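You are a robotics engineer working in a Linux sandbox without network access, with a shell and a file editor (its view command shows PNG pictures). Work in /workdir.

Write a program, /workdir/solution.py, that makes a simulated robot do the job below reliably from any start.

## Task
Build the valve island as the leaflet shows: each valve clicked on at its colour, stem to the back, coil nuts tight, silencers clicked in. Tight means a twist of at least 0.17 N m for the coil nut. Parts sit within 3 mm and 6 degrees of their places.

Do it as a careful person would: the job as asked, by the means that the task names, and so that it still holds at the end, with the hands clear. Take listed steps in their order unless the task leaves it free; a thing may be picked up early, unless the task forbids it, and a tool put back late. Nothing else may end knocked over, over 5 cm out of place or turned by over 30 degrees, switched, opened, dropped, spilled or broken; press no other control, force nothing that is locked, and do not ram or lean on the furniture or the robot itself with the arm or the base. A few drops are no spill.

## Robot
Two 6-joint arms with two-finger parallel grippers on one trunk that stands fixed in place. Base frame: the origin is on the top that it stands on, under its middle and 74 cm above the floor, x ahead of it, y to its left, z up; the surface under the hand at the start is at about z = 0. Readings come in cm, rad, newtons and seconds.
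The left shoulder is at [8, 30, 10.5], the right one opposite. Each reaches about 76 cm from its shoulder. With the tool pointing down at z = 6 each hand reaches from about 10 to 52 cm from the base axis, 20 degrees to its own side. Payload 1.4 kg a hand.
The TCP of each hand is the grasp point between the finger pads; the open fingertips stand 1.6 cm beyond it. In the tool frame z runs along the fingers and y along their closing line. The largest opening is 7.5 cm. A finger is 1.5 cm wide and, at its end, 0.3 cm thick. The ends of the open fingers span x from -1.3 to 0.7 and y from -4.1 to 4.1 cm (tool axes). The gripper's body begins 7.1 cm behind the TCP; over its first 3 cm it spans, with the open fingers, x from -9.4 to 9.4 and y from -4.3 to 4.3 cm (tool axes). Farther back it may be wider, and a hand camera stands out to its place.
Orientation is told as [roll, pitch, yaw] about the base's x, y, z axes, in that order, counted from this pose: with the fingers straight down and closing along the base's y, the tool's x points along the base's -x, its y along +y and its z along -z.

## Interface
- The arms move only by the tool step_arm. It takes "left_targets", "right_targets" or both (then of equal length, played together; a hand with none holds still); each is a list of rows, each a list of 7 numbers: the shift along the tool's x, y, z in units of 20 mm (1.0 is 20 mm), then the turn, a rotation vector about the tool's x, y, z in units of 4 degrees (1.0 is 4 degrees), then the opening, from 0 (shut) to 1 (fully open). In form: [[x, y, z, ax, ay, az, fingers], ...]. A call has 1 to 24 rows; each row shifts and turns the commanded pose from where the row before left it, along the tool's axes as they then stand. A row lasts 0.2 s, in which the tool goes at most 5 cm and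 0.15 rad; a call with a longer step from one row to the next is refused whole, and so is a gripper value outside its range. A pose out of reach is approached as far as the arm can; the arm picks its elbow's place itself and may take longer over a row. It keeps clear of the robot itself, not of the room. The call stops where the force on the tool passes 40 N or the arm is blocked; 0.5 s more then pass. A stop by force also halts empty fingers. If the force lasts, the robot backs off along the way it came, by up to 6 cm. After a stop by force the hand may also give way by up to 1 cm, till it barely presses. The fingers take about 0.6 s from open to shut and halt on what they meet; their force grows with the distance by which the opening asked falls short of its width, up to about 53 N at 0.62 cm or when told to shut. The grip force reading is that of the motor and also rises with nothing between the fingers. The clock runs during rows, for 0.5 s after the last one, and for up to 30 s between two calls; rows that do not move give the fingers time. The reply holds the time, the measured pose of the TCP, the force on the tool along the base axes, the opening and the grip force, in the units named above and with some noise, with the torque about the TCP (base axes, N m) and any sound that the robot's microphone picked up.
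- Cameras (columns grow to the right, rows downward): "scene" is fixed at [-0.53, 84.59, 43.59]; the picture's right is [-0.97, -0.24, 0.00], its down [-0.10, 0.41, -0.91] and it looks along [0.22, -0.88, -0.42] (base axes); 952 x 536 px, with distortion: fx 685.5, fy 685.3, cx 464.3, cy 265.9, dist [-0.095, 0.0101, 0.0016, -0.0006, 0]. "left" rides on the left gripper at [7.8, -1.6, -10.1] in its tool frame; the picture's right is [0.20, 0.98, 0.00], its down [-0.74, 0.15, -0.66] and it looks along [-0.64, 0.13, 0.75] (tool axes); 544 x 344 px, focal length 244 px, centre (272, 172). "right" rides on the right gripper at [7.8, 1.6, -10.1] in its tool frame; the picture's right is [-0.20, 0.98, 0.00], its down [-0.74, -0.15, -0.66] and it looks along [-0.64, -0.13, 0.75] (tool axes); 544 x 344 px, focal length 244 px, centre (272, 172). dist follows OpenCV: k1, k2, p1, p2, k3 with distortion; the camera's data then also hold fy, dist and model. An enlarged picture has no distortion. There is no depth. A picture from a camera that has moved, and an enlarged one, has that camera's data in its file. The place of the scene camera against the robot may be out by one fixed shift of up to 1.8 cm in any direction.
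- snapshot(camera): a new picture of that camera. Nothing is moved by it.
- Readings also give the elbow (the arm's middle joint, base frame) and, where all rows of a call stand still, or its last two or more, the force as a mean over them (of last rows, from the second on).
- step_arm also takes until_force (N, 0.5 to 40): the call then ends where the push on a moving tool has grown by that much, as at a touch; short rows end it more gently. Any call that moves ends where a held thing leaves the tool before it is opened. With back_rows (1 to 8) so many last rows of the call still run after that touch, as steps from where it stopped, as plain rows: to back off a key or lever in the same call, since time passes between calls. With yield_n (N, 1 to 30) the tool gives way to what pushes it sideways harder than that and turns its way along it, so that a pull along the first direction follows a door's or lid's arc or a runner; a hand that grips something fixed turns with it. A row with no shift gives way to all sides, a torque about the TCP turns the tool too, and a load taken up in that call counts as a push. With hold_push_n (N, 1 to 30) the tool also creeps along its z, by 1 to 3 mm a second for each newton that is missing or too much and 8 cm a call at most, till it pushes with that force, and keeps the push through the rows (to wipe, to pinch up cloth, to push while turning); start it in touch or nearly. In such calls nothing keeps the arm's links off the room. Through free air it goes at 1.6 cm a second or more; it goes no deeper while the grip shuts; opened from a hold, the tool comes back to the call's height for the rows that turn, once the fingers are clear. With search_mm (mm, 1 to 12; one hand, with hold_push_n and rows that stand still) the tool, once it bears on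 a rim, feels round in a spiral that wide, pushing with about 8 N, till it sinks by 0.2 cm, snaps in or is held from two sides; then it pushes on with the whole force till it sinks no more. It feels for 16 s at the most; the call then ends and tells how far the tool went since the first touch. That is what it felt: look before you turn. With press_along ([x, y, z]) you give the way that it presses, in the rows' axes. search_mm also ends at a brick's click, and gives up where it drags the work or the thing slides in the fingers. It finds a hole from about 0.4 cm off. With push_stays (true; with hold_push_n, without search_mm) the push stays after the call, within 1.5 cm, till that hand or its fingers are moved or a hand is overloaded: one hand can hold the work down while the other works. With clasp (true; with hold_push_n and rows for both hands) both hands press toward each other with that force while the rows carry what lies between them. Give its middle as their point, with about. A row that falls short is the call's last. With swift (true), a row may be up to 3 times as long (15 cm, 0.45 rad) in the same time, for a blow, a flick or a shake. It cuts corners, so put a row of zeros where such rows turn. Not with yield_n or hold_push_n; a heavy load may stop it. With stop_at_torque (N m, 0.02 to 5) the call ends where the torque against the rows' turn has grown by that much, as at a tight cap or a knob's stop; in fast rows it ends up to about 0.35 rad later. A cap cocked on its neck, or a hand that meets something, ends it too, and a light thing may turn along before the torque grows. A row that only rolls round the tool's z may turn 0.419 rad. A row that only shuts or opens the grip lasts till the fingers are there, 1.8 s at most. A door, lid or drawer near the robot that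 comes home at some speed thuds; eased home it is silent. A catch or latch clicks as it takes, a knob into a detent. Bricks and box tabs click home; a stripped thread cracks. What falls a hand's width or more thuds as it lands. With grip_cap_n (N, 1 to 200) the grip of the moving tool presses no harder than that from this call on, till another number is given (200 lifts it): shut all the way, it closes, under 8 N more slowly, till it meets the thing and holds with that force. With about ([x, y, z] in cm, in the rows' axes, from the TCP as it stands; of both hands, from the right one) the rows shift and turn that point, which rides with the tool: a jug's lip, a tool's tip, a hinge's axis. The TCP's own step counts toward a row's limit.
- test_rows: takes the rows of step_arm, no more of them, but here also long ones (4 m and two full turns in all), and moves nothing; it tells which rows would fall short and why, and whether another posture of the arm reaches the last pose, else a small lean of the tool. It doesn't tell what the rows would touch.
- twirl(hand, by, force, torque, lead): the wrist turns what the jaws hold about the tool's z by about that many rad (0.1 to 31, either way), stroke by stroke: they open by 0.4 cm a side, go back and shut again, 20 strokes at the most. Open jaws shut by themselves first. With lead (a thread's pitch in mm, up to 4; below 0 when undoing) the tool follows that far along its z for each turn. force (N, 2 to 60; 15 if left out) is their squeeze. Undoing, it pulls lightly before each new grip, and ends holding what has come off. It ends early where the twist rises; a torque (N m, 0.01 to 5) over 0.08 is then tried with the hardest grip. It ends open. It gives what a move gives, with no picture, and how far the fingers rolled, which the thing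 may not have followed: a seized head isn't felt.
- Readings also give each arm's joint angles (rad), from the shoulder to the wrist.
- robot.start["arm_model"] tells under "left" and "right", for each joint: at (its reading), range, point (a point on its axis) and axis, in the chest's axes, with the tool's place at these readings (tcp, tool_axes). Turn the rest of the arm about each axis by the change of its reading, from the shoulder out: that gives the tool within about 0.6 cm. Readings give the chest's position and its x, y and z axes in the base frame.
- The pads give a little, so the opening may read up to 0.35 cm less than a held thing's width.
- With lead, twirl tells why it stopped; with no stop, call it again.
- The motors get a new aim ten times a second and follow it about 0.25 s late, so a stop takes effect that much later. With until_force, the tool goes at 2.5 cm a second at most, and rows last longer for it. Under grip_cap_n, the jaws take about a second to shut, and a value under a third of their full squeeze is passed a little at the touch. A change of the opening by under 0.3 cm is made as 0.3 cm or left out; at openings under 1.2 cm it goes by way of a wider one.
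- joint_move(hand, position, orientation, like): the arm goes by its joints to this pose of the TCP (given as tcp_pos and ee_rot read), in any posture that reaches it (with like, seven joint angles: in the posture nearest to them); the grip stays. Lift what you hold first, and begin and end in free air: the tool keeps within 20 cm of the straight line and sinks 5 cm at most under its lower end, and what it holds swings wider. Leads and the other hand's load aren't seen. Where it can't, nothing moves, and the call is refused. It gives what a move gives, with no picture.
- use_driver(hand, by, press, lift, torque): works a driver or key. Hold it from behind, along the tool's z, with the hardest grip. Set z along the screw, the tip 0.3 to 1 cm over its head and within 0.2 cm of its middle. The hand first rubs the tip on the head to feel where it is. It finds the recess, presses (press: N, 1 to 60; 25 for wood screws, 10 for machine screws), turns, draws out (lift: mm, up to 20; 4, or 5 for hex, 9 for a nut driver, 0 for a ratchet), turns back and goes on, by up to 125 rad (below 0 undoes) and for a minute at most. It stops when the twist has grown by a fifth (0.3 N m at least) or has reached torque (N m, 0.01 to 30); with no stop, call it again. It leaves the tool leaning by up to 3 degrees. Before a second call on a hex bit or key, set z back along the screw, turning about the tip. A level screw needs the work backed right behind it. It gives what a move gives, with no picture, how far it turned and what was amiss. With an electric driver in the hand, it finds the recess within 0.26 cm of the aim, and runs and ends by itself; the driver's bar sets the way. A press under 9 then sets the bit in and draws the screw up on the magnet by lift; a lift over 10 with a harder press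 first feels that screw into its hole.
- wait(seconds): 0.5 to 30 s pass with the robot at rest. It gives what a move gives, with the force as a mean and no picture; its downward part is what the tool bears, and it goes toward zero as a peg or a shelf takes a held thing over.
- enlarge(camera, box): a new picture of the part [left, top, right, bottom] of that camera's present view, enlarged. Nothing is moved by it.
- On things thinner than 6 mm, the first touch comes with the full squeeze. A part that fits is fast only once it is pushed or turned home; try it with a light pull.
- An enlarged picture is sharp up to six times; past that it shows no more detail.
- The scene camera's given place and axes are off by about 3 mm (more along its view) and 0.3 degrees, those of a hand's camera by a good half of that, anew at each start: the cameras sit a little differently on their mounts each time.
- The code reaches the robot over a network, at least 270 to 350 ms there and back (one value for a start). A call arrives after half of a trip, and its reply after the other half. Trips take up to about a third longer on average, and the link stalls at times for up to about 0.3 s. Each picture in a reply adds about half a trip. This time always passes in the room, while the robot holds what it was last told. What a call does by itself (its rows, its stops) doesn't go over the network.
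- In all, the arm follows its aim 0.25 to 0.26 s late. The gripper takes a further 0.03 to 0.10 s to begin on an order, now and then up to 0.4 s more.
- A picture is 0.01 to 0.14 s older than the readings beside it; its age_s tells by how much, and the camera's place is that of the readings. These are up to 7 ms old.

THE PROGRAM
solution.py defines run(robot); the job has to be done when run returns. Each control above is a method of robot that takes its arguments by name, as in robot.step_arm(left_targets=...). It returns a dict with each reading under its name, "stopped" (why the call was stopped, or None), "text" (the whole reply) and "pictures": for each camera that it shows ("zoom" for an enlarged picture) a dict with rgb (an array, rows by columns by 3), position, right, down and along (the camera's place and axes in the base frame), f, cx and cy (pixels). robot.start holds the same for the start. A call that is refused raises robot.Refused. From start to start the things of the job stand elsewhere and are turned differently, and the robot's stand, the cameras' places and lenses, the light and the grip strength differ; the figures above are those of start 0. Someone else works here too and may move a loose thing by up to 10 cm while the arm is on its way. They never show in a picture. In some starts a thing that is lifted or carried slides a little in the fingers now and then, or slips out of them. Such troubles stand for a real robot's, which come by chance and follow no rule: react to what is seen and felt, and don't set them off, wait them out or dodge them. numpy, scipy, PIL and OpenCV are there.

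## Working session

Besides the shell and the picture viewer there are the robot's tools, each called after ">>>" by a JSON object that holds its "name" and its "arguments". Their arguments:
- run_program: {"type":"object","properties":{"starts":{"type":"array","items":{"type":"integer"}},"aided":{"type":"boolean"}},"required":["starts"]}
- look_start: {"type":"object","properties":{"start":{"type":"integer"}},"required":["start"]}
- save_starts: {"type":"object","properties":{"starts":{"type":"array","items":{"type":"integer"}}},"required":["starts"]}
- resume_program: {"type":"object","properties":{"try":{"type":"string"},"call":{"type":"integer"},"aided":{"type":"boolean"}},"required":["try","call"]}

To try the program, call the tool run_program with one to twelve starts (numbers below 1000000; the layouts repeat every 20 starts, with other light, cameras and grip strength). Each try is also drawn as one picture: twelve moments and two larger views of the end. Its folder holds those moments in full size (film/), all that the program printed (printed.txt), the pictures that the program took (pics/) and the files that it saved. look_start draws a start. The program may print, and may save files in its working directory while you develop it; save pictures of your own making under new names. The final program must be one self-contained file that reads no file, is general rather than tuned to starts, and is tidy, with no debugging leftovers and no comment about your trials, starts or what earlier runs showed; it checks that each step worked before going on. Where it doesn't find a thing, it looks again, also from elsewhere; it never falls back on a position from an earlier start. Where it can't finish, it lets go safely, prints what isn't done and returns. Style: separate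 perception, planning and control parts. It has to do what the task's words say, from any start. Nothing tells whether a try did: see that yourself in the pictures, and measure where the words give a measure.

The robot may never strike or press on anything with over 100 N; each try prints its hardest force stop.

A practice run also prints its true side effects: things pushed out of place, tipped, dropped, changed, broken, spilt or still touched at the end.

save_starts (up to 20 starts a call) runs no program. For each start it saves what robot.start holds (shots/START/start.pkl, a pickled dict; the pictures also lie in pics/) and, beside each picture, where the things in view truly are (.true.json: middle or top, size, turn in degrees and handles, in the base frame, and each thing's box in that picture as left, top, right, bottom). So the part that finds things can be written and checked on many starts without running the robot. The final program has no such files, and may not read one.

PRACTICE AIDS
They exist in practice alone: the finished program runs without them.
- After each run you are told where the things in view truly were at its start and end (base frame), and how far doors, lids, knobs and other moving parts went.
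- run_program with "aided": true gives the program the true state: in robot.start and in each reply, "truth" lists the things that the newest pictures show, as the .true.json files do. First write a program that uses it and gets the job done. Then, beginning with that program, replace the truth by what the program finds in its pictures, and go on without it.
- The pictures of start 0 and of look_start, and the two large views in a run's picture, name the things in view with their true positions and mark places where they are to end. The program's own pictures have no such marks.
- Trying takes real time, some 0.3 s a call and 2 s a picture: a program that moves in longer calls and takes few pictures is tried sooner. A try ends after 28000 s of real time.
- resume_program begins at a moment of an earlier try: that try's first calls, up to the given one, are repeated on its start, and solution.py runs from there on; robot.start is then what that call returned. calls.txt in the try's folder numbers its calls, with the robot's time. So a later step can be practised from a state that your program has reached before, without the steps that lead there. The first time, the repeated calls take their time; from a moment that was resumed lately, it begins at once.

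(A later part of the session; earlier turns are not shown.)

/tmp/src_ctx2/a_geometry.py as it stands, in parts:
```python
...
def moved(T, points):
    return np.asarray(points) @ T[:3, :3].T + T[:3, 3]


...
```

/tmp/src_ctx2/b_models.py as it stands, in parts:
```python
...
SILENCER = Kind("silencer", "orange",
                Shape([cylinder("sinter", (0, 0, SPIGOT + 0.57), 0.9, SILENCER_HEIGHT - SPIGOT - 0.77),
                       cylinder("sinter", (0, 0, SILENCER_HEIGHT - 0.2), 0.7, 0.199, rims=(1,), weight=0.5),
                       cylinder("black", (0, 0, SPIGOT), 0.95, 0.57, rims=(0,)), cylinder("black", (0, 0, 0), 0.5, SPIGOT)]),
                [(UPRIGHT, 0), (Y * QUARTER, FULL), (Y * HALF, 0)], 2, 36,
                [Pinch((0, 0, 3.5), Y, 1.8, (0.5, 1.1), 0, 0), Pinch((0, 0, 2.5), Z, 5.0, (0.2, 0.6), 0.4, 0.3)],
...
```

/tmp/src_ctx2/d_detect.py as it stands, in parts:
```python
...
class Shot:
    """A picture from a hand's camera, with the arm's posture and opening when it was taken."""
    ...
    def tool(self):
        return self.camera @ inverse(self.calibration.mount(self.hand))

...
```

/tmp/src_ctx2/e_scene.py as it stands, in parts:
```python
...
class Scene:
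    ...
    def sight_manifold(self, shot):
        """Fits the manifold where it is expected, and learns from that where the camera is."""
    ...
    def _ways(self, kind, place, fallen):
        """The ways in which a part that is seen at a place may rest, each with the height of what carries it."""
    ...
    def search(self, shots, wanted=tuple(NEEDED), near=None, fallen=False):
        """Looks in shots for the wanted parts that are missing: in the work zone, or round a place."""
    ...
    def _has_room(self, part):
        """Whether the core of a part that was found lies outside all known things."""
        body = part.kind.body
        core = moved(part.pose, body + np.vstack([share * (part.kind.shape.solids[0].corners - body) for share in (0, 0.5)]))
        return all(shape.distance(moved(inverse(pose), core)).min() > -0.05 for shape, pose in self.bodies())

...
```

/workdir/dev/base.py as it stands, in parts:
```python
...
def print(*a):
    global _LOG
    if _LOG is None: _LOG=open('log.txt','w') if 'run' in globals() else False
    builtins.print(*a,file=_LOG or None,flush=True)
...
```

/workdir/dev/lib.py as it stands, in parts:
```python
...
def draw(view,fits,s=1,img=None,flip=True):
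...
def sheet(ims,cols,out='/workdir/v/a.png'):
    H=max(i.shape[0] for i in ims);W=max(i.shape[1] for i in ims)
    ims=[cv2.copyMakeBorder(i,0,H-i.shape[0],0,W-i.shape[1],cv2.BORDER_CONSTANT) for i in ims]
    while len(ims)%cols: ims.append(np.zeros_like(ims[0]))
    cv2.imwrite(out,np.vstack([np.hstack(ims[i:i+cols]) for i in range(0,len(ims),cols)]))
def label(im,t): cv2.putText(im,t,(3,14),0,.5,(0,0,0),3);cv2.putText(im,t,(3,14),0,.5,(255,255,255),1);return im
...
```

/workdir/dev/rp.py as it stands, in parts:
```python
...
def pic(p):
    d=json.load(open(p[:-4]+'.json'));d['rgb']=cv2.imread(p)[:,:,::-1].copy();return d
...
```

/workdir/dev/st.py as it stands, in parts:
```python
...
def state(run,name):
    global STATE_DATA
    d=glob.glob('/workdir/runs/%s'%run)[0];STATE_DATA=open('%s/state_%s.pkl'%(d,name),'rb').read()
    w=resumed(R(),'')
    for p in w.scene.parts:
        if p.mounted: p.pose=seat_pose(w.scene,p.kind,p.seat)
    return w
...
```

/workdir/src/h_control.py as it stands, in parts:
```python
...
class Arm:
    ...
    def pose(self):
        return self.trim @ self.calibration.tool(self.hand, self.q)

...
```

View /workdir/runs/052_start101/film.png

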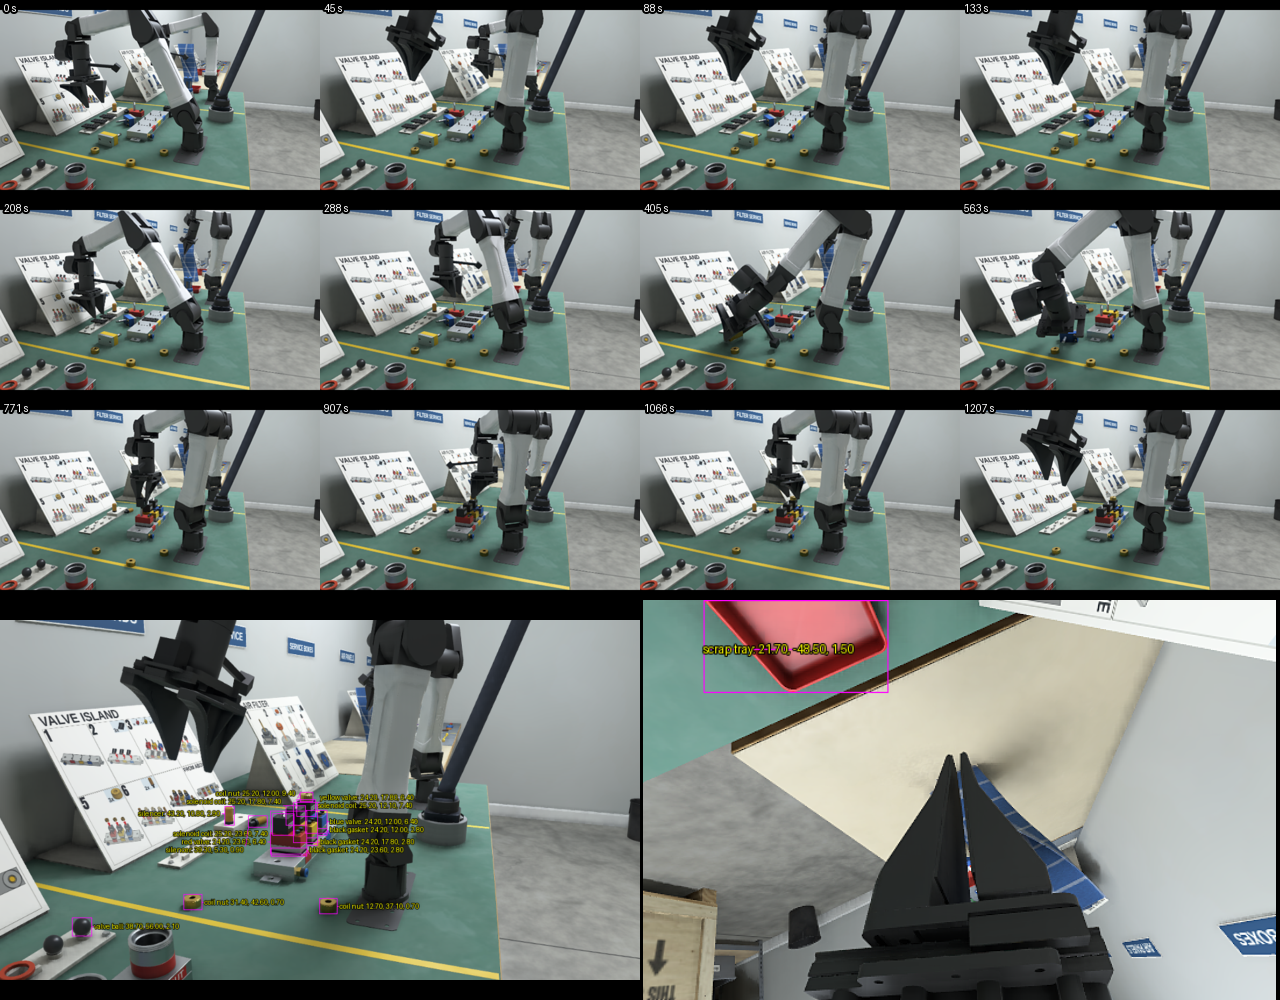

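```bash
cd /workdir; echo ---104; sed -n '/STATE p8/,$p' runs/052_start104/log.txt | cut -c1-200 | head -90; echo ---106; sed -n '/STATE p4/,$p' runs/052_start106/log.txt | cut -c1-200 | head -40; echo ---107; sed -n '/STATE p2/,$p' runs/052_start107/log.txt | grep -v "find gasket.* 1 1" | cut -c1-200 | head -40
```

```text
---104
[783 c409 p83] STATE p8
[789 c412 p84] leaning 0.89 0.89 [-0.25  0.16 -0.06]
[789 c412 p84] take coil right shift [-0.28 -0.12  0.01] tilt 10 open 4.8 q 0.89 TRUTH [28.1, -8.8, 8.1] yaw -79.0 tilt 68 err [-0.03 -0.22 -0.06] -> -5.8
[799 c419 p84]   at grasp [ 0.02  0.08 -0.01] width 2.74 2.8 56.0
[803 c421 p85]   grip q 0.90 share 0.98 [-0.03 -0.07  0.05  0.12 -0.15  0.21]
[807 c424 p86]   grip q 0.91 share 0.98 [-0.01  0.   -0.01 -0.    0.07 -0.04]
[814 c428 p86]     unsettled [-0.04  0.02  0.17] 3 [0.78 0.08 1.7  1.08 1.72 0.77]
[814 c429 p87]   grip q 0.90 share 0.98 [ 0.01 -0.   -0.03 -0.06 -0.05  0.01]
[814 c429 p87]   over [-0.01 -0.    3.95 -0.08  0.1  -0.1 ] TRUTH [30.0, -7.9, 11.5] yaw -90.0 tilt 89 err [ 0.19 -0.19 -0.15]
[819 c431 p87]   entered [-0.09 -0.    3.42  0.19 -0.12  0.1 ] [0.4, 0.3, 8.8]
[830 c437 p88]   off seat coil q 0.00 0.00 share 0.92 [-0.   -0.    0.16  0.09 -0.06  0.21] TRUTH [30.2, -2.2, 7.4] yaw -90.0 tilt 0 err [ 0.01 -5.89  0.16]
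[835 c441 p90]   off seat coil q 0.08 0.10 share 0.80 [-0.02 -0.01 -0.63  0.23 -0.39  0.22] TRUTH [30.2, -2.2, 7.4] yaw -90.0 tilt 0 err [ 0.01 -5.9  -0.63]
[839 c445 p92]   off seat coil q 0.08 0.10 share 0.85 [-0.01 -0.01 -0.31  0.21 -0.07  0.3 ] TRUTH [30.2, -2.2, 7.4] yaw -90.0 tilt 0 err [ 0.05 -5.89 -0.31]
[839 c445 p92] TROUBLE the coil is not on its seat
[843 c448 p93] find coil [30.2  -8.09  0.  ] 1 1
[853 c453 p94] find coil [30.2   0.91  0.  ] 1 1
[863 c458 p95] find coil [ 30.2  -17.09   0.  ] 1 1
[867 c461 p96] find coil [39.2  -8.09  0.  ] 1 1
[871 c464 p97] find coil [21.2  -8.09  0.  ] 1 1
[881 c468 p98] find coil [44.24 -2.23  0.  ] 1 1
[888 c471 p99] find coil [22.24 -2.31  0.  ] 1 1
[908 c478 p100] find coil [44.17 17.77  0.  ] 1 1
[912 c481 p101] find coil [22.17 17.69  0.  ] 1 0
[925 c488 p103] leaning 0.94 0.94 [ 0.08 -0.08  0.06]
[925 c488 p103] label [ 0.  0. -2. -1.] 56.113053412858875 TRUTH [40.0, 8.9, 1.4] yaw 146.0 tilt 90 err [0.29 0.17 0.01]
[934 c493 p105] leaning 0.94 0.95 [0.15 0.34 0.04]
[934 c493 p105] label [ 0. -2. -2. -1.] -162.6993409563878 TRUTH [40.0, 8.9, 1.4] yaw 146.0 tilt 90 err [0.08 0.28 0.1 ]
[938 c497 p107] leaning 0.91 0.92 [-0.01  0.28 -0.02]
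[938 c497 p107] label [ 0. -2. -3. -2.] -137.71921683345457 TRUTH [40.0, 8.9, 1.4] yaw 146.0 tilt 90 err [-0.09  0.48  0.21]
[961 c508 p110] leaning 0.68 0.95 [-0.93  0.15 -0.28]
[961 c508 p110] TROUBLE no coil can be gripped
[971 c515 p113] leaning 0.95 0.95 [-0.21 -0.1  -0.09]
[971 c515 p113] TROUBLE no coil can be gripped
[979 c522 p116] leaning 0.94 0.94 [-0.06  0.01 -0.01]
[979 c522 p116] TROUBLE no coil can be gripped
[989 c529 p119] leaning 0.89 0.89 [-0.39  0.17 -0.07]
[989 c529 p119] TROUBLE no coil can be gripped
[1000 c536 p122] leaning 0.89 0.89 [-0.27 -0.1  -0.03]
[1000 c536 p122] TROUBLE no coil can be gripped
[1010 c543 p125] leaning 0.95 0.95 [0.18 0.09 0.09]
[1010 c543 p125] TROUBLE no coil can be gripped
[1021 c550 p128] leaning 0.85 0.87 [11.38 -1.55 -0.38]
[1021 c550 p128] TROUBLE no coil can be gripped
[1027 c552 p128] END real 786 s cpu 78
---106
[422 c206 p44] STATE p4
[428 c209 p45] take yellow valve left shift [-0.1   0.1  -0.06] tilt 0 open 7.5 q 0.89 TRUTH [39.0, 13.9, 1.6] yaw -8.0 tilt 90 err [-0.02  0.09 -0.09] -> None
[434 c214 p45]   at grasp [0.02 0.05 0.  ] width 5.59 5.6 60.0
[437 c216 p46]   grip q 0.91 share 1.00 [ 0.05  0.04  0.09 -0.41  0.27 -0.28]
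[442 c219 p47]   grip q 0.92 share 1.00 [ 0.    0.   -0.01  0.01 -0.05  0.  ]
[456 c227 p48] take yellow valve left shift [-0.15  0.08 -0.08] tilt 37 open 7.5 q 0.79 TRUTH [38.5, 14.2, 1.6] yaw 70.0 tilt 90 err [-0.2  -0.04 -0.08] -> None
[462 c232 p48]   at grasp [ 0.08 -0.06  0.23] width 5.55 5.6 59.7
[465 c234 p49]   grip q 0.84 share 1.00 [-0.31  0.06  0.27 -0.18 -1.22 -0.28]
[475 c237 p49]    STOPPED step_arm stopped in row 8 (left hand): the held thing left the tool; the commanded pose is now the measured one
[475 c237 p49]    TEXT heard: thud
[475 c237 p49] TROUBLE the left arm was stopped: stopped in row 8 (left hand): the held thing left the tool; the commanded pose is now the measured one
[481 c242 p50] find yellow valve [19.82  3.77  0.  ] 1 1
[484 c245 p51] find yellow valve [19.82 12.77  0.  ] 1 1
[488 c248 p52] find yellow valve [19.82 -5.23  0.  ] 1 1
[494 c251 p53] find yellow valve [28.82  3.77  0.  ] 1 1
[497 c254 p54] find yellow valve [10.82  3.77  0.  ] 1 1
[503 c257 p55] find yellow valve [44.16 -2.23  0.  ] 1 0
[528 c268 p58] leaning 0.72 0.78 [ 6.22  7.8  -0.16]
[528 c268 p58] TROUBLE no yellow valve can be gripped
[538 c275 p61] leaning 0.70 0.76 [-0.19  0.26  0.01]
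[538 c275 p61] TROUBLE no yellow valve can be gripped
[546 c282 p64] leaning 0.70 0.79 [ 0.74  0.27 -0.17]
[546 c282 p64] TROUBLE no yellow valve can be gripped
[555 c289 p67] leaning 0.78 0.78 [-1.37  0.04  0.01]
[555 c289 p67] TROUBLE no yellow valve can be gripped
[564 c296 p70] leaning 0.78 0.78 [-0.27  0.93  0.03]
[564 c296 p70] TROUBLE no yellow valve can be gripped
[573 c303 p73] leaning 0.84 0.85 [-0.13  0.22  0.04]
[573 c303 p73] TROUBLE no yellow valve can be gripped
[582 c310 p76] leaning 0.77 0.78 [-0.09 -0.   -0.04]
[582 c310 p76] TROUBLE no yellow valve can be gripped
[592 c313 p76] END real 488 s cpu 53
---107
[565 c284 p69] STATE p2
[580 c291 p71] leaning 0.38 0.59 [ -0.36 -30.16   0.04]
[580 c291 p71] locate failed 0.38 1.00 [  7.99 -23.79   0.2 ] TRUTH [29.2, -2.2, 2.8] yaw -90.0 tilt 0 err [-21.21 -21.59  -2.6 ]
[580 c291 p71] TROUBLE the gasket is not where it was
[648 c317 p77] find gasket [44.25 -2.13  0.  ] 1 0
[667 c323 p78] leaning 0.01 0.01 [ 3.37 24.03  2.93]
[667 c323 p78] locate failed 0.01 1.00 [35.51 29.07  0.2 ] TRUTH [29.2, 3.6, 2.8] yaw -90.0 tilt 0 err [ 6.31 25.47 -2.6 ]
[667 c323 p78] TROUBLE the gasket is not where it was
[752 c374 p93] TROUBLE a gasket was not found
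[851 c429 p108] TROUBLE a gasket was not found
[950 c484 p123] TROUBLE a gasket was not found
[1051 c539 p138] TROUBLE a gasket was not found
[1087 c560 p144] find gasket [44.19 -2.11  0.  ] 1 0
[1095 c563 p145] leaning 0.26 0.67 [-34.86  11.41  -8.64]
[1095 c563 p145] take gasket left shift [-0.49  0.57  0.04] tilt 58 open 7.5 q 0.67 TRUTH [48.4, 1.6, 2.1] yaw -171.0 tilt 90 err [-0.1  -0.74 -0.65] -> -5.8
[1095 c563 p145] TROUBLE the gasket has moved
[1102 c568 p146] leaning 0.50 0.71 [-29.58   4.66   5.84]
[1102 c568 p146] take gasket left shift [0.95 1.37 0.21] tilt 80 open 7.5 q 0.71 TRUTH [48.7, 1.6, 2.1] yaw -180.0 tilt 90 err [0.52 0.4  0.06] -> -5.8
[1102 c568 p146] TROUBLE the gasket has moved
[1114 c571 p146] END real 783 s cpu 145
```

```bash
cd /workdir; echo ---104; sed -n '/STATE p7/,/STATE p8/p' runs/052_start104/log.txt | cut -c1-200 | head -50;  sed -n '/STATE p6/,/STATE p7/p' runs/052_start104/log.txt | cut -c1-200 | head -50; echo ---107; sed -n '1,/STATE p2/p' runs/052_start107/log.txt | grep -v "find gasket.* [12] [12]$" | cut -c1-200 | head -50; cat dev/m.sh
```

```text
---104
[728 c378 p77] STATE p7
[732 c381 p78] leaning 0.61 0.90 [-4.47 27.4   3.41]
[732 c381 p78] take coil right shift [-0.03 -0.27  0.58] tilt 16 open 4.8 q 0.90 TRUTH [28.1, -8.8, 8.1] yaw -79.0 tilt 68 err [ 0.26 -0.09 -0.07] -> -5.8
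[732 c381 p78] TROUBLE the coil has moved
[737 c384 p79] take coil right shift [ 0.28  0.16 -0.13] tilt 15 open 4.8 q 0.86 TRUTH [42.1, -26.4, 1.4] yaw 125.0 tilt 0 err [ 0.1  -0.43 -0.28] -> 5.8
[747 c391 p79]   at grasp [-0.07  0.03 -0.02] width 2.76 2.8 55.5
[750 c393 p80]   grip q 0.86 share 0.99 [ 0.1  -0.07  0.01  0.37 -0.35  0.52]
[760 c397 p81]   grip q 0.92 share 0.99 [ 0.01  0.02 -0.01  0.14  0.64  0.14]
[765 c400 p82]   grip q 0.90 share 0.97 [ 0.01  0.01 -0.03 -0.21 -0.15 -0.03]
[765 c400 p82]   over [-0.18  0.13  4.06  0.1   0.12  0.7 ] TRUTH [30.0, 3.6, 11.5] yaw -89.0 tilt 0 err [ 0.    0.04 -0.04]
[772 c403 p82]   entered [-0.14 -0.12  2.43 -0.73  0.49 -0.2 ] [0.9, 0.0, 1.6]
[783 c409 p83]   off seat coil q 0.91 0.92 share 0.90 [ 0.02 -0.01 -0.12 -0.94 -0.14  0.64] TRUTH [30.2, 3.5, 7.4] yaw -89.0 tilt 0 err [-0.    0.03 -0.12]
[783 c409 p83] STATE p8
[584 c295 p56] STATE p6
[604 c303 p58] label [ 2.55  0.   -2.35 -1.  ] 30.34560356386477 TRUTH [32.8, -20.3, 1.4] yaw 30.0 tilt 0 err [ 0.06 -0.05 -0.31]
[609 c307 p60] label [ 0.   -1.93 -1.   -1.  ] -235.38945926302526 TRUTH [42.1, -26.4, 1.4] yaw 125.0 tilt 0 err [-0.06 -0.56 -0.07]
[613 c311 p62] label [ 0.   -1.93 -2.   -2.  ] -235.7693934446712 TRUTH [42.1, -26.4, 1.4] yaw 125.0 tilt 0 err [-0.18 -0.59 -0.15]
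[624 c315 p63] take coil right shift [-0.07 -0.11  0.  ] tilt 0 open 4.8 q 0.93 TRUTH [20.8, -19.3, 1.4] yaw -161.0 tilt 0 err [-0.11 -0.2  -0.04] -> -5.8
[630 c320 p63]   at grasp [-0.   -0.03 -0.03] width 2.74 2.8 55.7
[633 c322 p64]   grip q 0.94 share 0.98 [ 0.01 -0.12 -0.04  0.22  0.22  0.37]
[638 c325 p65]   grip q 0.90 share 0.98 [ 0.01 -0.01  0.01 -0.06 -0.4   0.07]
[646 c330 p66]   grip q 0.90 share 0.98 [-0.   -0.    0.    0.06 -0.09 -0.01]
[646 c330 p66]   over [ 0.07  0.09  4.09 -0.07 -0.08  0.42] TRUTH [30.2, -7.8, 11.6] yaw -90.0 tilt 0 err [ 0.06 -0.21 -0.11]
[652 c333 p66]   entered [-0.25 -0.27  3.4  -0.3   0.31  0.23] [0.7, 0.6, 9.5]
[664 c339 p67]   off seat coil q 0.07 0.28 share 0.92 [-0.15 -0.54  0.14  1.11  1.74 -2.27] TRUTH [28.1, -8.8, 8.1] yaw -79.0 tilt 68 err [ 1.99  0.14 -0.56]
[668 c344 p70]   off seat coil q 0.24 0.52 share 0.97 [-1.07 -0.25  0.06  6.71 -5.53  8.49] TRUTH [28.1, -8.8, 8.1] yaw -79.0 tilt 68 err [ 0.92  0.27 -0.66]
[674 c348 p72]   off seat coil q 0.06 0.13 share 0.85 [-0.43 -0.04 -0.36  1.39 -1.5   1.01] TRUTH [28.1, -8.8, 8.1] yaw -79.0 tilt 68 err [ 1.65  0.64 -1.06]
[674 c348 p72] TROUBLE the coil does not sit well
[684 c352 p73] take coil right shift [-0.04  0.01 -0.01] tilt 7 open 4.8 q 0.91 TRUTH [32.8, -20.3, 1.4] yaw 30.0 tilt 0 err [ 0.01 -0.04 -0.32] -> 0.0
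[692 c358 p73]   at grasp [-0.    0.01  0.05] width 2.74 2.8 56.2
[695 c360 p74]   grip q 0.89 share 0.98 [-0.17 -0.08 -0.01  0.36  0.62 -0.05]
[703 c364 p75]   grip q 0.91 share 0.98 [ 0.02 -0.   -0.    0.02 -1.12  0.03]
[705 c366 p76]   grip q 0.91 share 0.98 [ 0.   -0.   -0.01 -0.03 -0.04  0.03]
[705 c366 p76]   over [-0.06  0.07  3.93 -0.45 -0.37  0.41] TRUTH [30.1, -2.0, 11.4] yaw -90.0 tilt 1 err [ 0.03 -0.21 -0.07]
[717 c372 p76]   entered [-0.08 -0.25  2.56 -0.95  0.56 -0.05] [-1.2, 0.0, 0.9]
[728 c378 p77]   off seat coil q 0.66 0.65 share 0.91 [-0.    0.   -0.02  0.04 -0.24 -0.1 ] TRUTH [30.2, -2.2, 7.4] yaw -90.0 tilt 0 err [-0.01 -0.1  -0.02]
[728 c378 p77] STATE p7
---107
[135 c54 p18] survey ['left', 'right'] [False, True, True, False, False, True, True, True, True, False, True, True, False, False, True, True, True, True]
[135 c54 p18] STATE survey
[160 c57 p19] take gasket left shift [ 0.14 -0.2   0.  ] tilt 7 open 5.0 q 0.92 TRUTH [48.3, 8.4, 1.6] yaw -91.0 tilt 0 err [ 0.17 -0.05 -0.02] -> 5.8
[172 c65 p19]   at grasp [-0.04  0.09 -0.21] width 2.91 3.0 14.9
[174 c67 p20]   grip q 0.83 share 0.99 [ 0.15  0.05 -0.04 -0.27  0.42  0.17]
[179 c70 p21]   grip q 0.87 share 0.99 [ 0.01  0.01  0.01 -0.29 -0.04 -0.15]
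[186 c74 p21]     unsettled [-0.19  0.22 -0.47] 3 [0.85 0.28 1.71 0.95 1.67 0.88]
[186 c75 p22]   grip q 0.88 share 0.99 [ 0.01 -0.   -0.   -0.06 -0.05  0.05]
[186 c75 p22]   over [ 0.16 -0.35  2.1  -0.65 -0.87  0.05] TRUTH [29.4, 3.3, 4.9] yaw -90.0 tilt 1 err [-0.03  0.06  0.  ]
[197 c81 p22]   entered [-0.08  0.09  0.07  0.25  0.58  0.06] [1.3, -0.8, 2.9]
[202 c85 p23]   off seat gasket q 0.92 0.92 share 0.97 [ 0.01  0.05 -0.01 -0.02 -0.05  0.01] TRUTH [29.2, 3.6, 2.8] yaw -90.0 tilt 0 err [ 0.02  0.16 -0.01]
[202 c85 p23] STATE p1
[208 c88 p24] take gasket left shift [ 0.2  -0.05 -0.01] tilt 14 open 3.7 q 0.92 TRUTH [48.2, 2.8, 1.6] yaw -90.0 tilt 0 err [ 0.12  0.05 -0.01] -> 0.0
[215 c93 p24]   at grasp [ 0.1  -0.02  0.09] width 0.39 3.0 13.1
[215 c93 p24] TROUBLE the gasket was not gripped well
[223 c99 p25] leaning 0.28 0.29 [ 0.29 28.58  0.08]
[223 c99 p25] locate failed 0.28 1.00 [48.32  2.85  1.59] TRUTH [48.2, 1.7, 2.1] yaw -128.0 tilt 90 err [ 0.12  1.15 -0.51]
[223 c99 p25] TROUBLE the gasket is not where it was
[312 c150 p40] TROUBLE a gasket was not found
[429 c209 p55] TROUBLE a gasket was not found
[486 c236 p62] find gasket [22.22 -2.08  0.  ] 1 0
[500 c241 p63] take gasket right shift [0.35 0.08 0.02] tilt 15 open 3.7 q 0.87 TRUTH [48.2, -3.2, 1.6] yaw -90.0 tilt 0 err [0.21 0.15 0.04] -> 0.0
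[516 c252 p63]     unsettled [0.13 0.12 0.12] 5 [0.57 0.85 0.99 1.04 1.67 0.57]
[518 c253 p63]   at grasp [-0.13 -0.12 -0.12] width 2.94 3.0 15.9
[520 c255 p64]   grip q 0.79 share 0.99 [-0.31  0.02 -0.11 -0.73 -0.22  0.63]
[525 c258 p65]   grip q 0.85 share 0.99 [-0.   -0.01 -0.   -0.51 -0.48  0.22]
[527 c260 p66]   grip q 0.86 share 0.99 [-0.   -0.    0.01 -0.31 -0.02 -0.07]
[527 c260 p66]   over [ 0.08 -0.02  1.48  0.21 -0.07  0.12] TRUTH [29.2, -2.2, 4.4] yaw -90.0 tilt 1 err [ 0.14  0.08 -0.12]
[538 c266 p66]   entered [-0.08 -0.1   1.04 -0.01  0.09  0.12] [-1.2, -0.7, 9.5]
[542 c269 p67]   grip q 0.85 share 0.99 [ 0.02 -0.   -0.01 -0.1  -0.13  0.01]
[548 c273 p67]     unsettled [-0.03 -0.08 -0.06] 3 [0.91 0.3  1.73 0.92 1.74 0.9 ]
[548 c274 p68]   grip q 0.87 share 0.99 [ 0.02  0.   -0.01 -0.02 -0.2  -0.05]
[548 c274 p68]   over [-0.03  0.16  1.67  0.01 -0.37  0.3 ] TRUTH [29.1, -2.0, 4.5] yaw -89.0 tilt 0 err [ 0.12  0.05 -0.03]
[556 c278 p68]     unsettled [-0.04 -0.07 -0.04] 4 [0.9  0.3  1.73 0.92 1.74 0.9 ]
[560 c280 p68]   entered [-0.09 -0.08  0.39 -0.54  0.13 -0.01] [-0.2, 0.6, 4.1]
[565 c284 p69]   off seat gasket q 0.95 0.95 share 0.94 [ 0.02 -0.04 -0.04 -0.07  0.08  0.07] TRUTH [29.2, -2.2, 2.8] yaw -90.0 tilt 0 err [ 0.06  0.06 -0.04]
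[565 c284 p69] STATE p2
#!/bin/bash
# m.sh run cols n1 n2 ... : sheet of fitted pictures
d=$(ls -d /workdir/runs/$1* | head -1); c=$2; shift 2
python - $d $c "$@" <<'P'
import sys,cv2,numpy as np,glob,os
d=sys.argv[1];c=int(sys.argv[2]);ims=[]
for n in sys.argv[3:]:
    f=d+'/f%03d.jpg'%int(n) if n.isdigit() else d+'/'+n
    im=cv2.imread(f)
    if im is None: print('no',f);continue
    cv2.putText(im,n,(3,14),0,.5,(0,0,0),3);cv2.putText(im,n,(3,14),0,.5,(255,255,255),1);ims.append(im)
H=max(i.shape[0] for i in ims);W=max(i.shape[1] for i in ims)
ims=[cv2.copyMakeBorder(i,0,H-i.shape[0],0,W-i.shape[1],0) for i in ims]
while len(ims)%c: ims.append(ims[0]*0)
cv2.imwrite('/workdir/v/a.png',np.vstack([np.hstack(ims[i:i+c]) for i in range(0,len(ims),c)]))
P
```

```bash
cd /workdir; cat dev/lib.py dev/st.py dev/why.py dev/rp.py; ls runs/052_start29/pics | tail -5; cat layouts.txt | head -30; dev/m.sh 052_start29 3 118 119 120 121 124 126
```

```text
import glob,os,pickle,sys,time,json
_src=''.join(open(f).read() for f in sorted(glob.glob('/workdir/src/[a-y]_*.py')))
def show(*a): pass
def log(*a): pass
def truth_of(*a): return ''
open('/tmp/core_src.py','w').write(_src)
exec(compile(_src,'/tmp/core_src.py','exec'))
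np.set_printoptions(precision=3,suppress=True,linewidth=170)
def rpose(r,h):
    a=r[h+'_ee_rot'];return frame(r[h+'_tcp_pos'],rotation(Z*a[2])@rotation(Y*a[1])@rotation(X*a[0])@np.diag([-1.,1,-1]))
def rcam(p):
    U,_,V=np.linalg.svd(np.c_[p['right'],p['down'],p['along']]);return frame(p['position'],U@V)
def draw(view,fits,s=1,img=None,flip=True):
    im=np.clip(view.rgb*view.balance,0,255).astype(np.uint8)[:,:,::-1].copy() if img is None else img
    if s!=1 and img is None: im=cv2.resize(im,None,fx=s,fy=s,interpolation=cv2.INTER_CUBIC)
    for f in fits:
        e=f.edges
        if e is None: continue
        px=view.project(moved(inverse(e.camera)@f.pose,e.points));w=e.nearest(e.linearised(f.pose)[0],1.5)[1]
        for p,k in zip(px,w): cv2.circle(im,(int((p[0]*s-.5)*16),int((p[1]*s-.5)*16)),12,(0,255,0) if k>.4 else (255,0,255),-1,cv2.LINE_AA,4)
    return im[::-1,::-1].copy() if flip else im
def sheet(ims,cols,out='/workdir/v/a.png'):
    H=max(i.shape[0] for i in ims);W=max(i.shape[1] for i in ims)
    ims=[cv2.copyMakeBorder(i,0,H-i.shape[0],0,W-i.shape[1],cv2.BORDER_CONSTANT) for i in ims]
    while len(ims)%cols: ims.append(np.zeros_like(ims[0]))
    cv2.imwrite(out,np.vstack([np.hstack(ims[i:i+cols]) for i in range(0,len(ims),cols)]))
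def label(im,t): cv2.putText(im,t,(3,14),0,.5,(0,0,0),3);cv2.putText(im,t,(3,14),0,.5,(255,255,255),1);return im
def load_survey(path):
    d=pickle.load(open(path,'rb'))
    for s in d['shots']: s['pic']['rgb']=cv2.imdecode(s['pic']['rgb'],1)
    return d
from lib import *
_l=open('/workdir/dev/logp.py').read()
DEV={}
exec(_l[_l.index('def load_state'):_l.index('def err(')].replace('Spy(robot)','robot'))
class R: start=None
def state(run,name):
    global STATE_DATA
    d=glob.glob('/workdir/runs/%s'%run)[0];STATE_DATA=open('%s/state_%s.pkl'%(d,name),'rb').read()
    w=resumed(R(),'')
    for p in w.scene.parts:
        if p.mounted: p.pose=seat_pose(w.scene,p.kind,p.seat)
    return w
def fits(run):
    out=[];f=open('/workdir/runs/%s/fits.pkl'%run,'rb')
    while True:
        try: out.append(pickle.load(f))
        except EOFError: return out
from cache import *
def why(sc,part,goals,n=6):
    c=Carrying(sc,part,goals);rows=[]
    for node in np.flatnonzero(c.place==0):
        hand=HANDS[c.hand[node]];room=c.rooms[hand];T=c.tool[node];op=c.widths[c.grasp[node]]+LEAST_GAP
        balls=hand_balls(hand,round(op,1));P=moved(T,balls[:,:3])
        d={'clutter':(sc.clutter.distance(P)-.2-balls[:,3]).min()}
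        for i,(sh,U) in enumerate(sc.bodies(part)): d[(['man','rack']+[p.kind.name for p in sc.parts if p is not part])[i]+str(i)]=(sh.distance(moved(inverse(U),P))-balls[:,3]).min()
        k=sorted(d,key=d.get)[:2]
        rows.append((d[k[0]],hand,'w',c.widths[c.grasp[node]],'z',T[:3,2].round(2),[(x,round(d[x],2)) for x in k]))
    rows.sort(key=lambda r:-r[0]);print(part.kind.name,part.middle,len(rows));seen=set()
    for r in rows:
        if (r[1],r[3],tuple(r[5])) not in seen and len(seen)<n: print('   ',*r[1:]);seen.add((r[1],r[3],tuple(r[5])))
if __name__=='__main__':
  for n,kind,at in [(5,SILENCER,(47,-17)),(8,SILENCER,(44,1)),(13,SILENCER,(51,-13)),(16,SILENCER,(54,4)),(13,VALVES['red'],(35,-11))]:
    sc=getscene(n);part=min(sc.loose(kind),key=lambda p:np.linalg.norm(p.middle[:2]-at))
    sc.parts=[p for p in sc.parts if p is part or (kind is not SILENCER and p.kind is not GASKET)]
    why(sc,part,[seat_of(sc,kind,y) for y in PORTS],4)
# replay of a run's survey from its saved pictures
from st import *
import re as _re
def truth(start):
    t=open('/workdir/layouts.txt').read().split('--- start ')[1+start%20].split('\n')[1:];o=[]
    for l in t:
        m=_re.match(r'\s+(.*?) (\[.*?\]) (\[.*?\]) (\S+) (\S+)',l)
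        if m: o.append(({'black gasket':'gasket','solenoid coil':'coil'}.get(m[1],m[1]),np.array(eval(m[2])),float(m[4]),float(m[5])))
    return o
def pic(p):
    d=json.load(open(p[:-4]+'.json'));d['rgb']=cv2.imread(p)[:,:,::-1].copy();return d
def replay(run):
    w=state(run,'survey');sc=w.scene;n=DEV['n'];sc.parts=[];sc.rack=None;sc.clutter=Clutter()
    P=[p for p in sorted(glob.glob('/workdir/runs/%s/pics/*.png'%run)) if '/000_' not in p][:n];shots=[];bal={}
    for p in P:
        h='left' if 'left' in p else 'right';s=Shot(pic(p),h,0.4,w.calibration,bal.get(h));bal[h]=s.view.balance;shots.append(s)
    for s in shots: sc.sight_manifold(s)
    return w,shots
def report(w,start):
    T=truth(start);o=[]
    for p in w.scene.parts:
        c=moved(p.pose,p.kind.shape.middle);t=min((t for t in T if t[0]==p.kind.name),key=lambda t:np.linalg.norm(t[1]-c));e=np.linalg.norm(t[1]-c)
        if e>.7 or p.quality<.66: o.append('%s %s q%.2f err %.1f'%(p.kind.name,c.round(1),p.quality,e))
    return 'rack' if w.scene.rack is not None else 'NORACK',[(k.name,w.scene.missing(k)) for k in NEEDED if w.scene.missing(k)],o
if __name__=='__main__':
    for run in sys.argv[1:]:
        t=time.time();w,shots=replay(run);w.scene.take_stock(shots);print(run,*report(w,int(run.split('start')[1])),'%ds'%(time.time()-t),flush=True)
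987_right.png
994_left.json
994_left.png
998_left.json
998_left.png
--- start 0
   baffle nut [20.7, -37.0, 9.4] [3.0, 3.0, 1.6] -90.0 0 
   black gasket [43.2, 11.8, 1.6] [3.0, 5.6, 0.4] -90.0 0 
   black gasket [43.2, 17.8, 1.6] [3.0, 5.6, 0.4] -90.0 0 
   black gasket [43.2, 23.8, 1.6] [3.0, 5.6, 0.4] -90.0 0 
   blue valve [32.9, 25.1, 1.6] [3.2, 5.6, 6.7] 129.0 90 
   bowl guard [20.7, -37.0, 7.7] [5.8, 5.8, 7.8] -90.0 0 
   coil nut [13.6, 20.4, 0.7] [2.4, 2.4, 1.3] -145.0 0 
   coil nut [17.9, 30.4, 0.7] [2.4, 2.4, 1.3] 109.0 0 
   coil nut [31.5, 40.2, 0.7] [2.4, 2.4, 1.3] -71.0 0 
   filter bowl [20.7, -37.0, 8.2] [4.4, 4.4, 7.6] -90.0 0 
   red valve [33.6, 9.7, 1.6] [3.2, 5.6, 6.7] -39.0 90 
   silencer [43.2, 0.8, 2.9] [1.9, 1.9, 5.0] -90.0 0 
   silencer [43.2, 5.8, 2.9] [1.9, 1.9, 5.0] -90.0 0 
   solenoid coil [15.9, -12.4, 1.4] [2.8, 2.8, 2.8] -139.0 0 
   solenoid coil [29.4, -5.6, 1.4] [2.8, 2.8, 2.8] -143.0 0 
   yellow valve [32.9, 33.0, 3.4] [3.2, 5.6, 6.7] -93.0 0 
--- start 1
   air filter leaflet [47.6, -34.0, 13.3] [42.0, 19.3, 26.5] -90.0 0 
   black gasket [43.2, 16.8, 1.6] [3.0, 5.6, 0.4] -90.0 0 
   black gasket [43.2, 22.8, 1.6] [3.0, 5.6, 0.4] -90.0 0 
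   black gasket [43.3, 28.5, 1.6] [3.0, 5.6, 0.4] -88.0 0 
   blue valve [33.7, 19.5, 1.6] [3.2, 5.6, 6.7] 50.0 90 
   bowl guard [20.7, -32.0, 7.7] [5.8, 5.8, 7.8] -90.0 0 
   coil nut [12.7, 37.1, 0.7] [2.4, 2.4, 1.3] -101.0 0 
   coil nut [19.2, 45.3, 0.7] [2.4, 2.4, 1.3] 67.0 0 
   coil nut [31.8, 42.7, 0.7] [2.4, 2.4, 1.3] 66.0 0 
   filter bowl [20.7, -32.0, 8.2] [4.4, 4.4, 7.6] -90.0 0 
   red valve [33.2, 10.2, 3.4] [3.2, 5.6, 6.7] -89.0 0 
   silencer [39.3, 5.3, 0.9] [1.9, 1.9, 5.0] -106.0 91 
```

View /workdir/v/a.png

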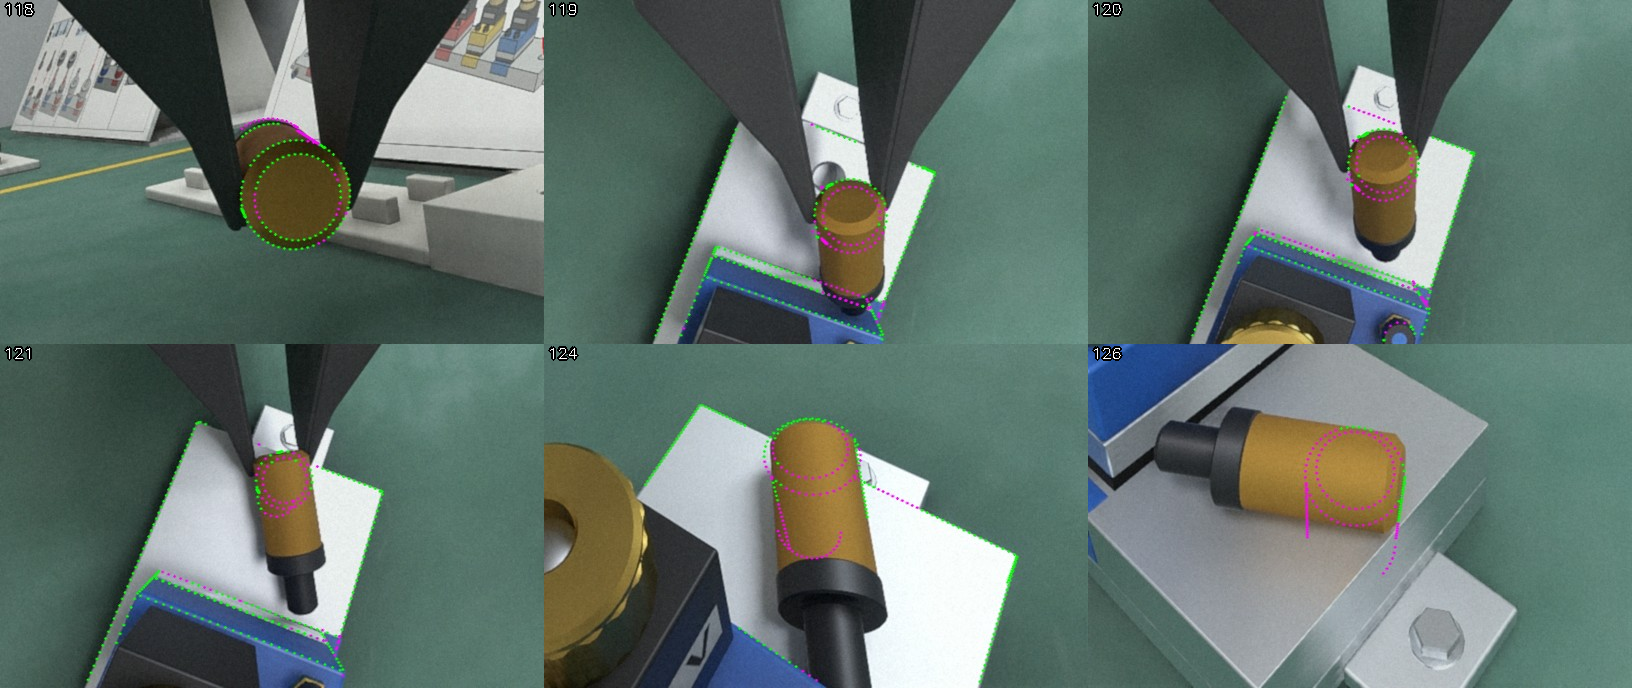

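```bash
cd /workdir/dev; ls ../runs/052_start29/pics | grep png | sort -n | awk -F_ '$1>846 && $1<870' | tr '\n' ' '; cat > f1.py <<'E'
from rp import *
def shots_of(w,run,lo,hi):
    P=sorted((int(os.path.basename(p).split('_')[0]),p) for p in glob.glob('/workdir/runs/%s/pics/*.png'%run));out=[]
    for n,p in P:
        if lo<=n<=hi and 'zoom' not in p:
            h='left' if 'left' in p else 'right';s=Shot(pic(p),h,0.4,w.calibration,w.balance.get(h));w.scene.sight_manifold(s);s.n=n;out.append(s)
    return out
if __name__=='__main__':
    w=state('052_start29','p13');sc=w.scene;sc.parts=[p for p in sc.parts if p.mounted]
    S=shots_of(w,'052_start29',848,862)
    oj=Scene._judge
    def j(self,kind,pose,shots):
        r=oj(self,kind,pose,shots);print('   judge',moved(pose,kind.body),pose[:3,2],'->',round(r[0],2),moved(r[1],kind.body));return r
    Scene._judge=j
    oi=Scene.identify
    def i(self,kinds,place,shots,fallen):
        print('  identify',place,self._ways(kinds[0],place,fallen));r=oi(self,kinds,place,shots,fallen);print('  ->',r and (r.quality,self._has_room(r)));return r
    Scene.identify=i
    for s in S:
        print(s.n,s.sighted is not None);sc.search([s],[SILENCER],np.array([29.2,-13.3,3.3]),True);sc.parts=[p for p in sc.parts if p.mounted]
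    sheet([draw(s.view,[]) for s in S],3)
E
python f1.py
```

```text
850_zoom.png 853_zoom.png 856_zoom.png 864_zoom.png 868_zoom.png Traceback (most recent call last):
  File "/workdir/dev/f1.py", line 21, in <module>
    sheet([draw(s.view,[]) for s in S],3)
    ~~~~~^^^^^^^^^^^^^^^^^^^^^^^^^^^^^^^^
  File "/workdir/dev/lib.py", line 23, in sheet
    H=max(i.shape[0] for i in ims);W=max(i.shape[1] for i in ims)
ValueError: max() iterable argument is empty
```

View /workdir/v/a.png

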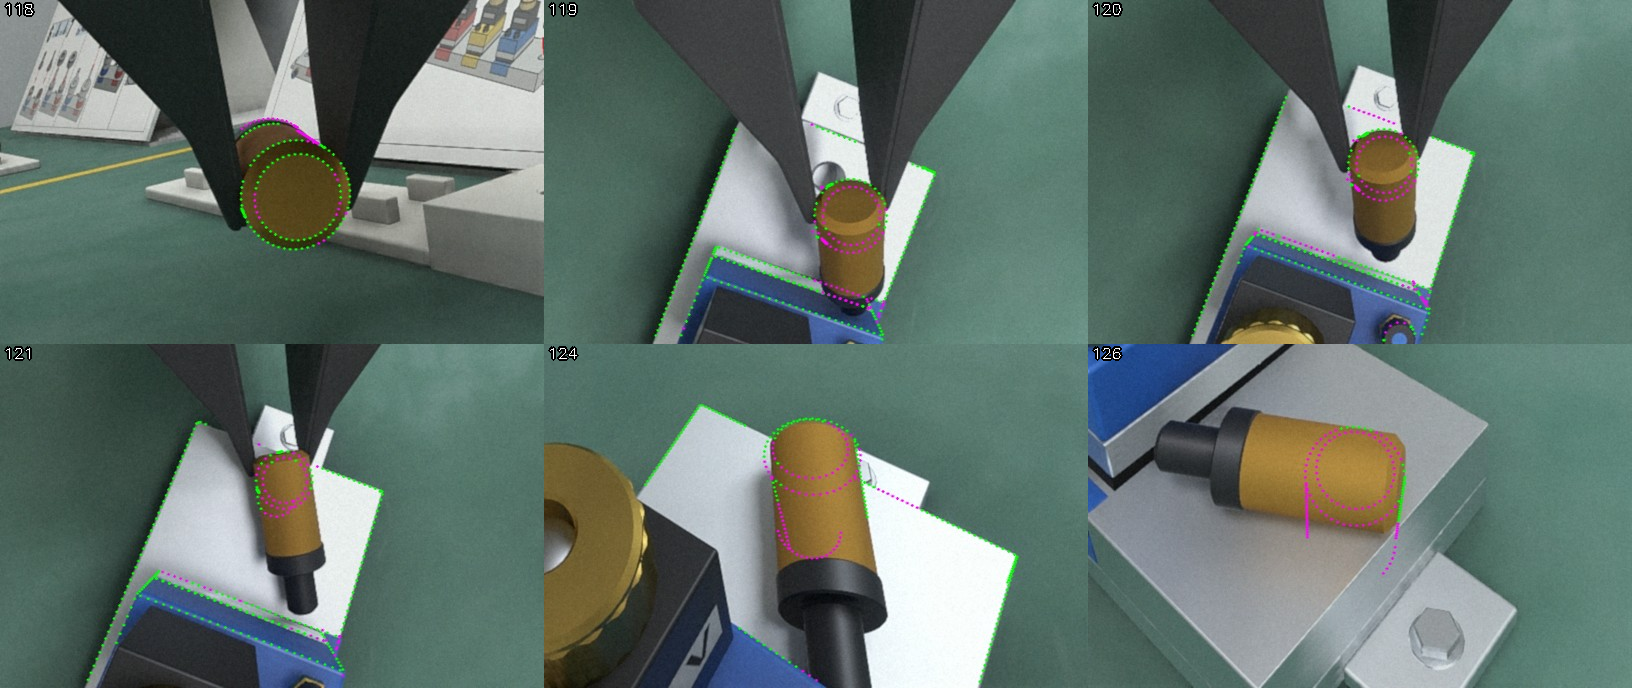

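```bash
cd /workdir/dev; python - <<'E'
s=open('f1.py').read()
s=s.replace("""    for n,p in P:
""","""    for n,(_,p) in enumerate([x for x in P if x[0]>0],1):
""").replace("848,862","127,132")
open('f1.py','w').write(s)
E
python f1.py
```

```text
127 True
  identify [ 29.221 -10.218   1.5  ] [(0, np.float64(2.6)), (0, np.float64(8.8)), (1, 0.0), (1, np.float64(2.6)), (1, np.float64(8.8)), (2, 0.0), (2, np.float64(2.6)), (2, np.float64(8.8))]
  -> None
128 True
129 False
130 False
  identify [ 26.798 -10.692   1.5  ] [(0, np.float64(2.6)), (1, 0.0), (1, np.float64(2.6)), (2, 0.0), (2, np.float64(2.6))]
  -> None
131 True
132 True
  identify [ 26.118 -12.399   1.5  ] [(0, np.float64(2.6)), (1, 0.0), (1, np.float64(2.6)), (2, 0.0), (2, np.float64(2.6))]
  -> None
```

View /workdir/v/a.png

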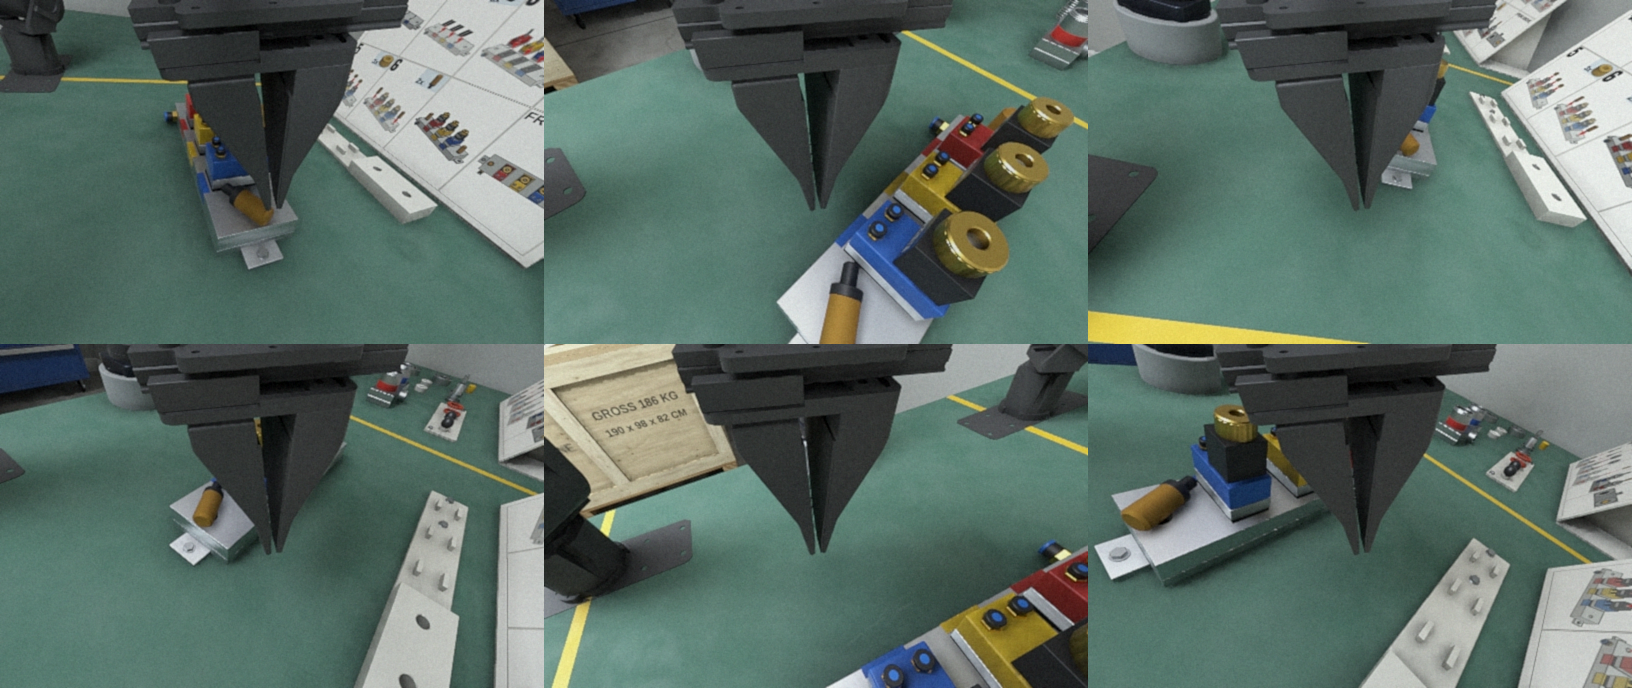

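```bash
cd /workdir/dev; cat > f2.py <<'E'
from f1 import *
run,st,lo,hi=sys.argv[1:5]
w=state(run,st);S=shots_of(w,run,int(lo),int(hi))
for s in S: print(s.n,s.hand,s.tool[:3,3])
sheet([label(draw(s.view,[]),str(s.n)) for s in S][:6],3)
E
python f2.py 052_start106 p4 53 60; sed -n 228,240p ../runs/052_start106/calls.txt
```

```text
53 left [23.161  6.499  9.254]
54 left [17.013  1.996  8.537]
55 left [49.975 -0.003 10.429]
56 right [ 5.469 14.343  6.624]
57 right [ 7.035 13.548  6.594]
59 right [ 1.951 11.925  5.664]
60 right [ 3.534 11.579  6.638]
228 457.1 s test_rows
229 458.1 s step_arm
230 458.5 s test_rows
231 461.1 s step_arm
232 462.7 s step_arm
233 465.4 s step_arm
234 465.7 s enlarge
235 467.4 s test_rows
236 473.0 s step_arm
237 475.5 s step_arm
238 476.7 s step_arm
239 477.8 s joint_move
240 478.4 s test_rows
```

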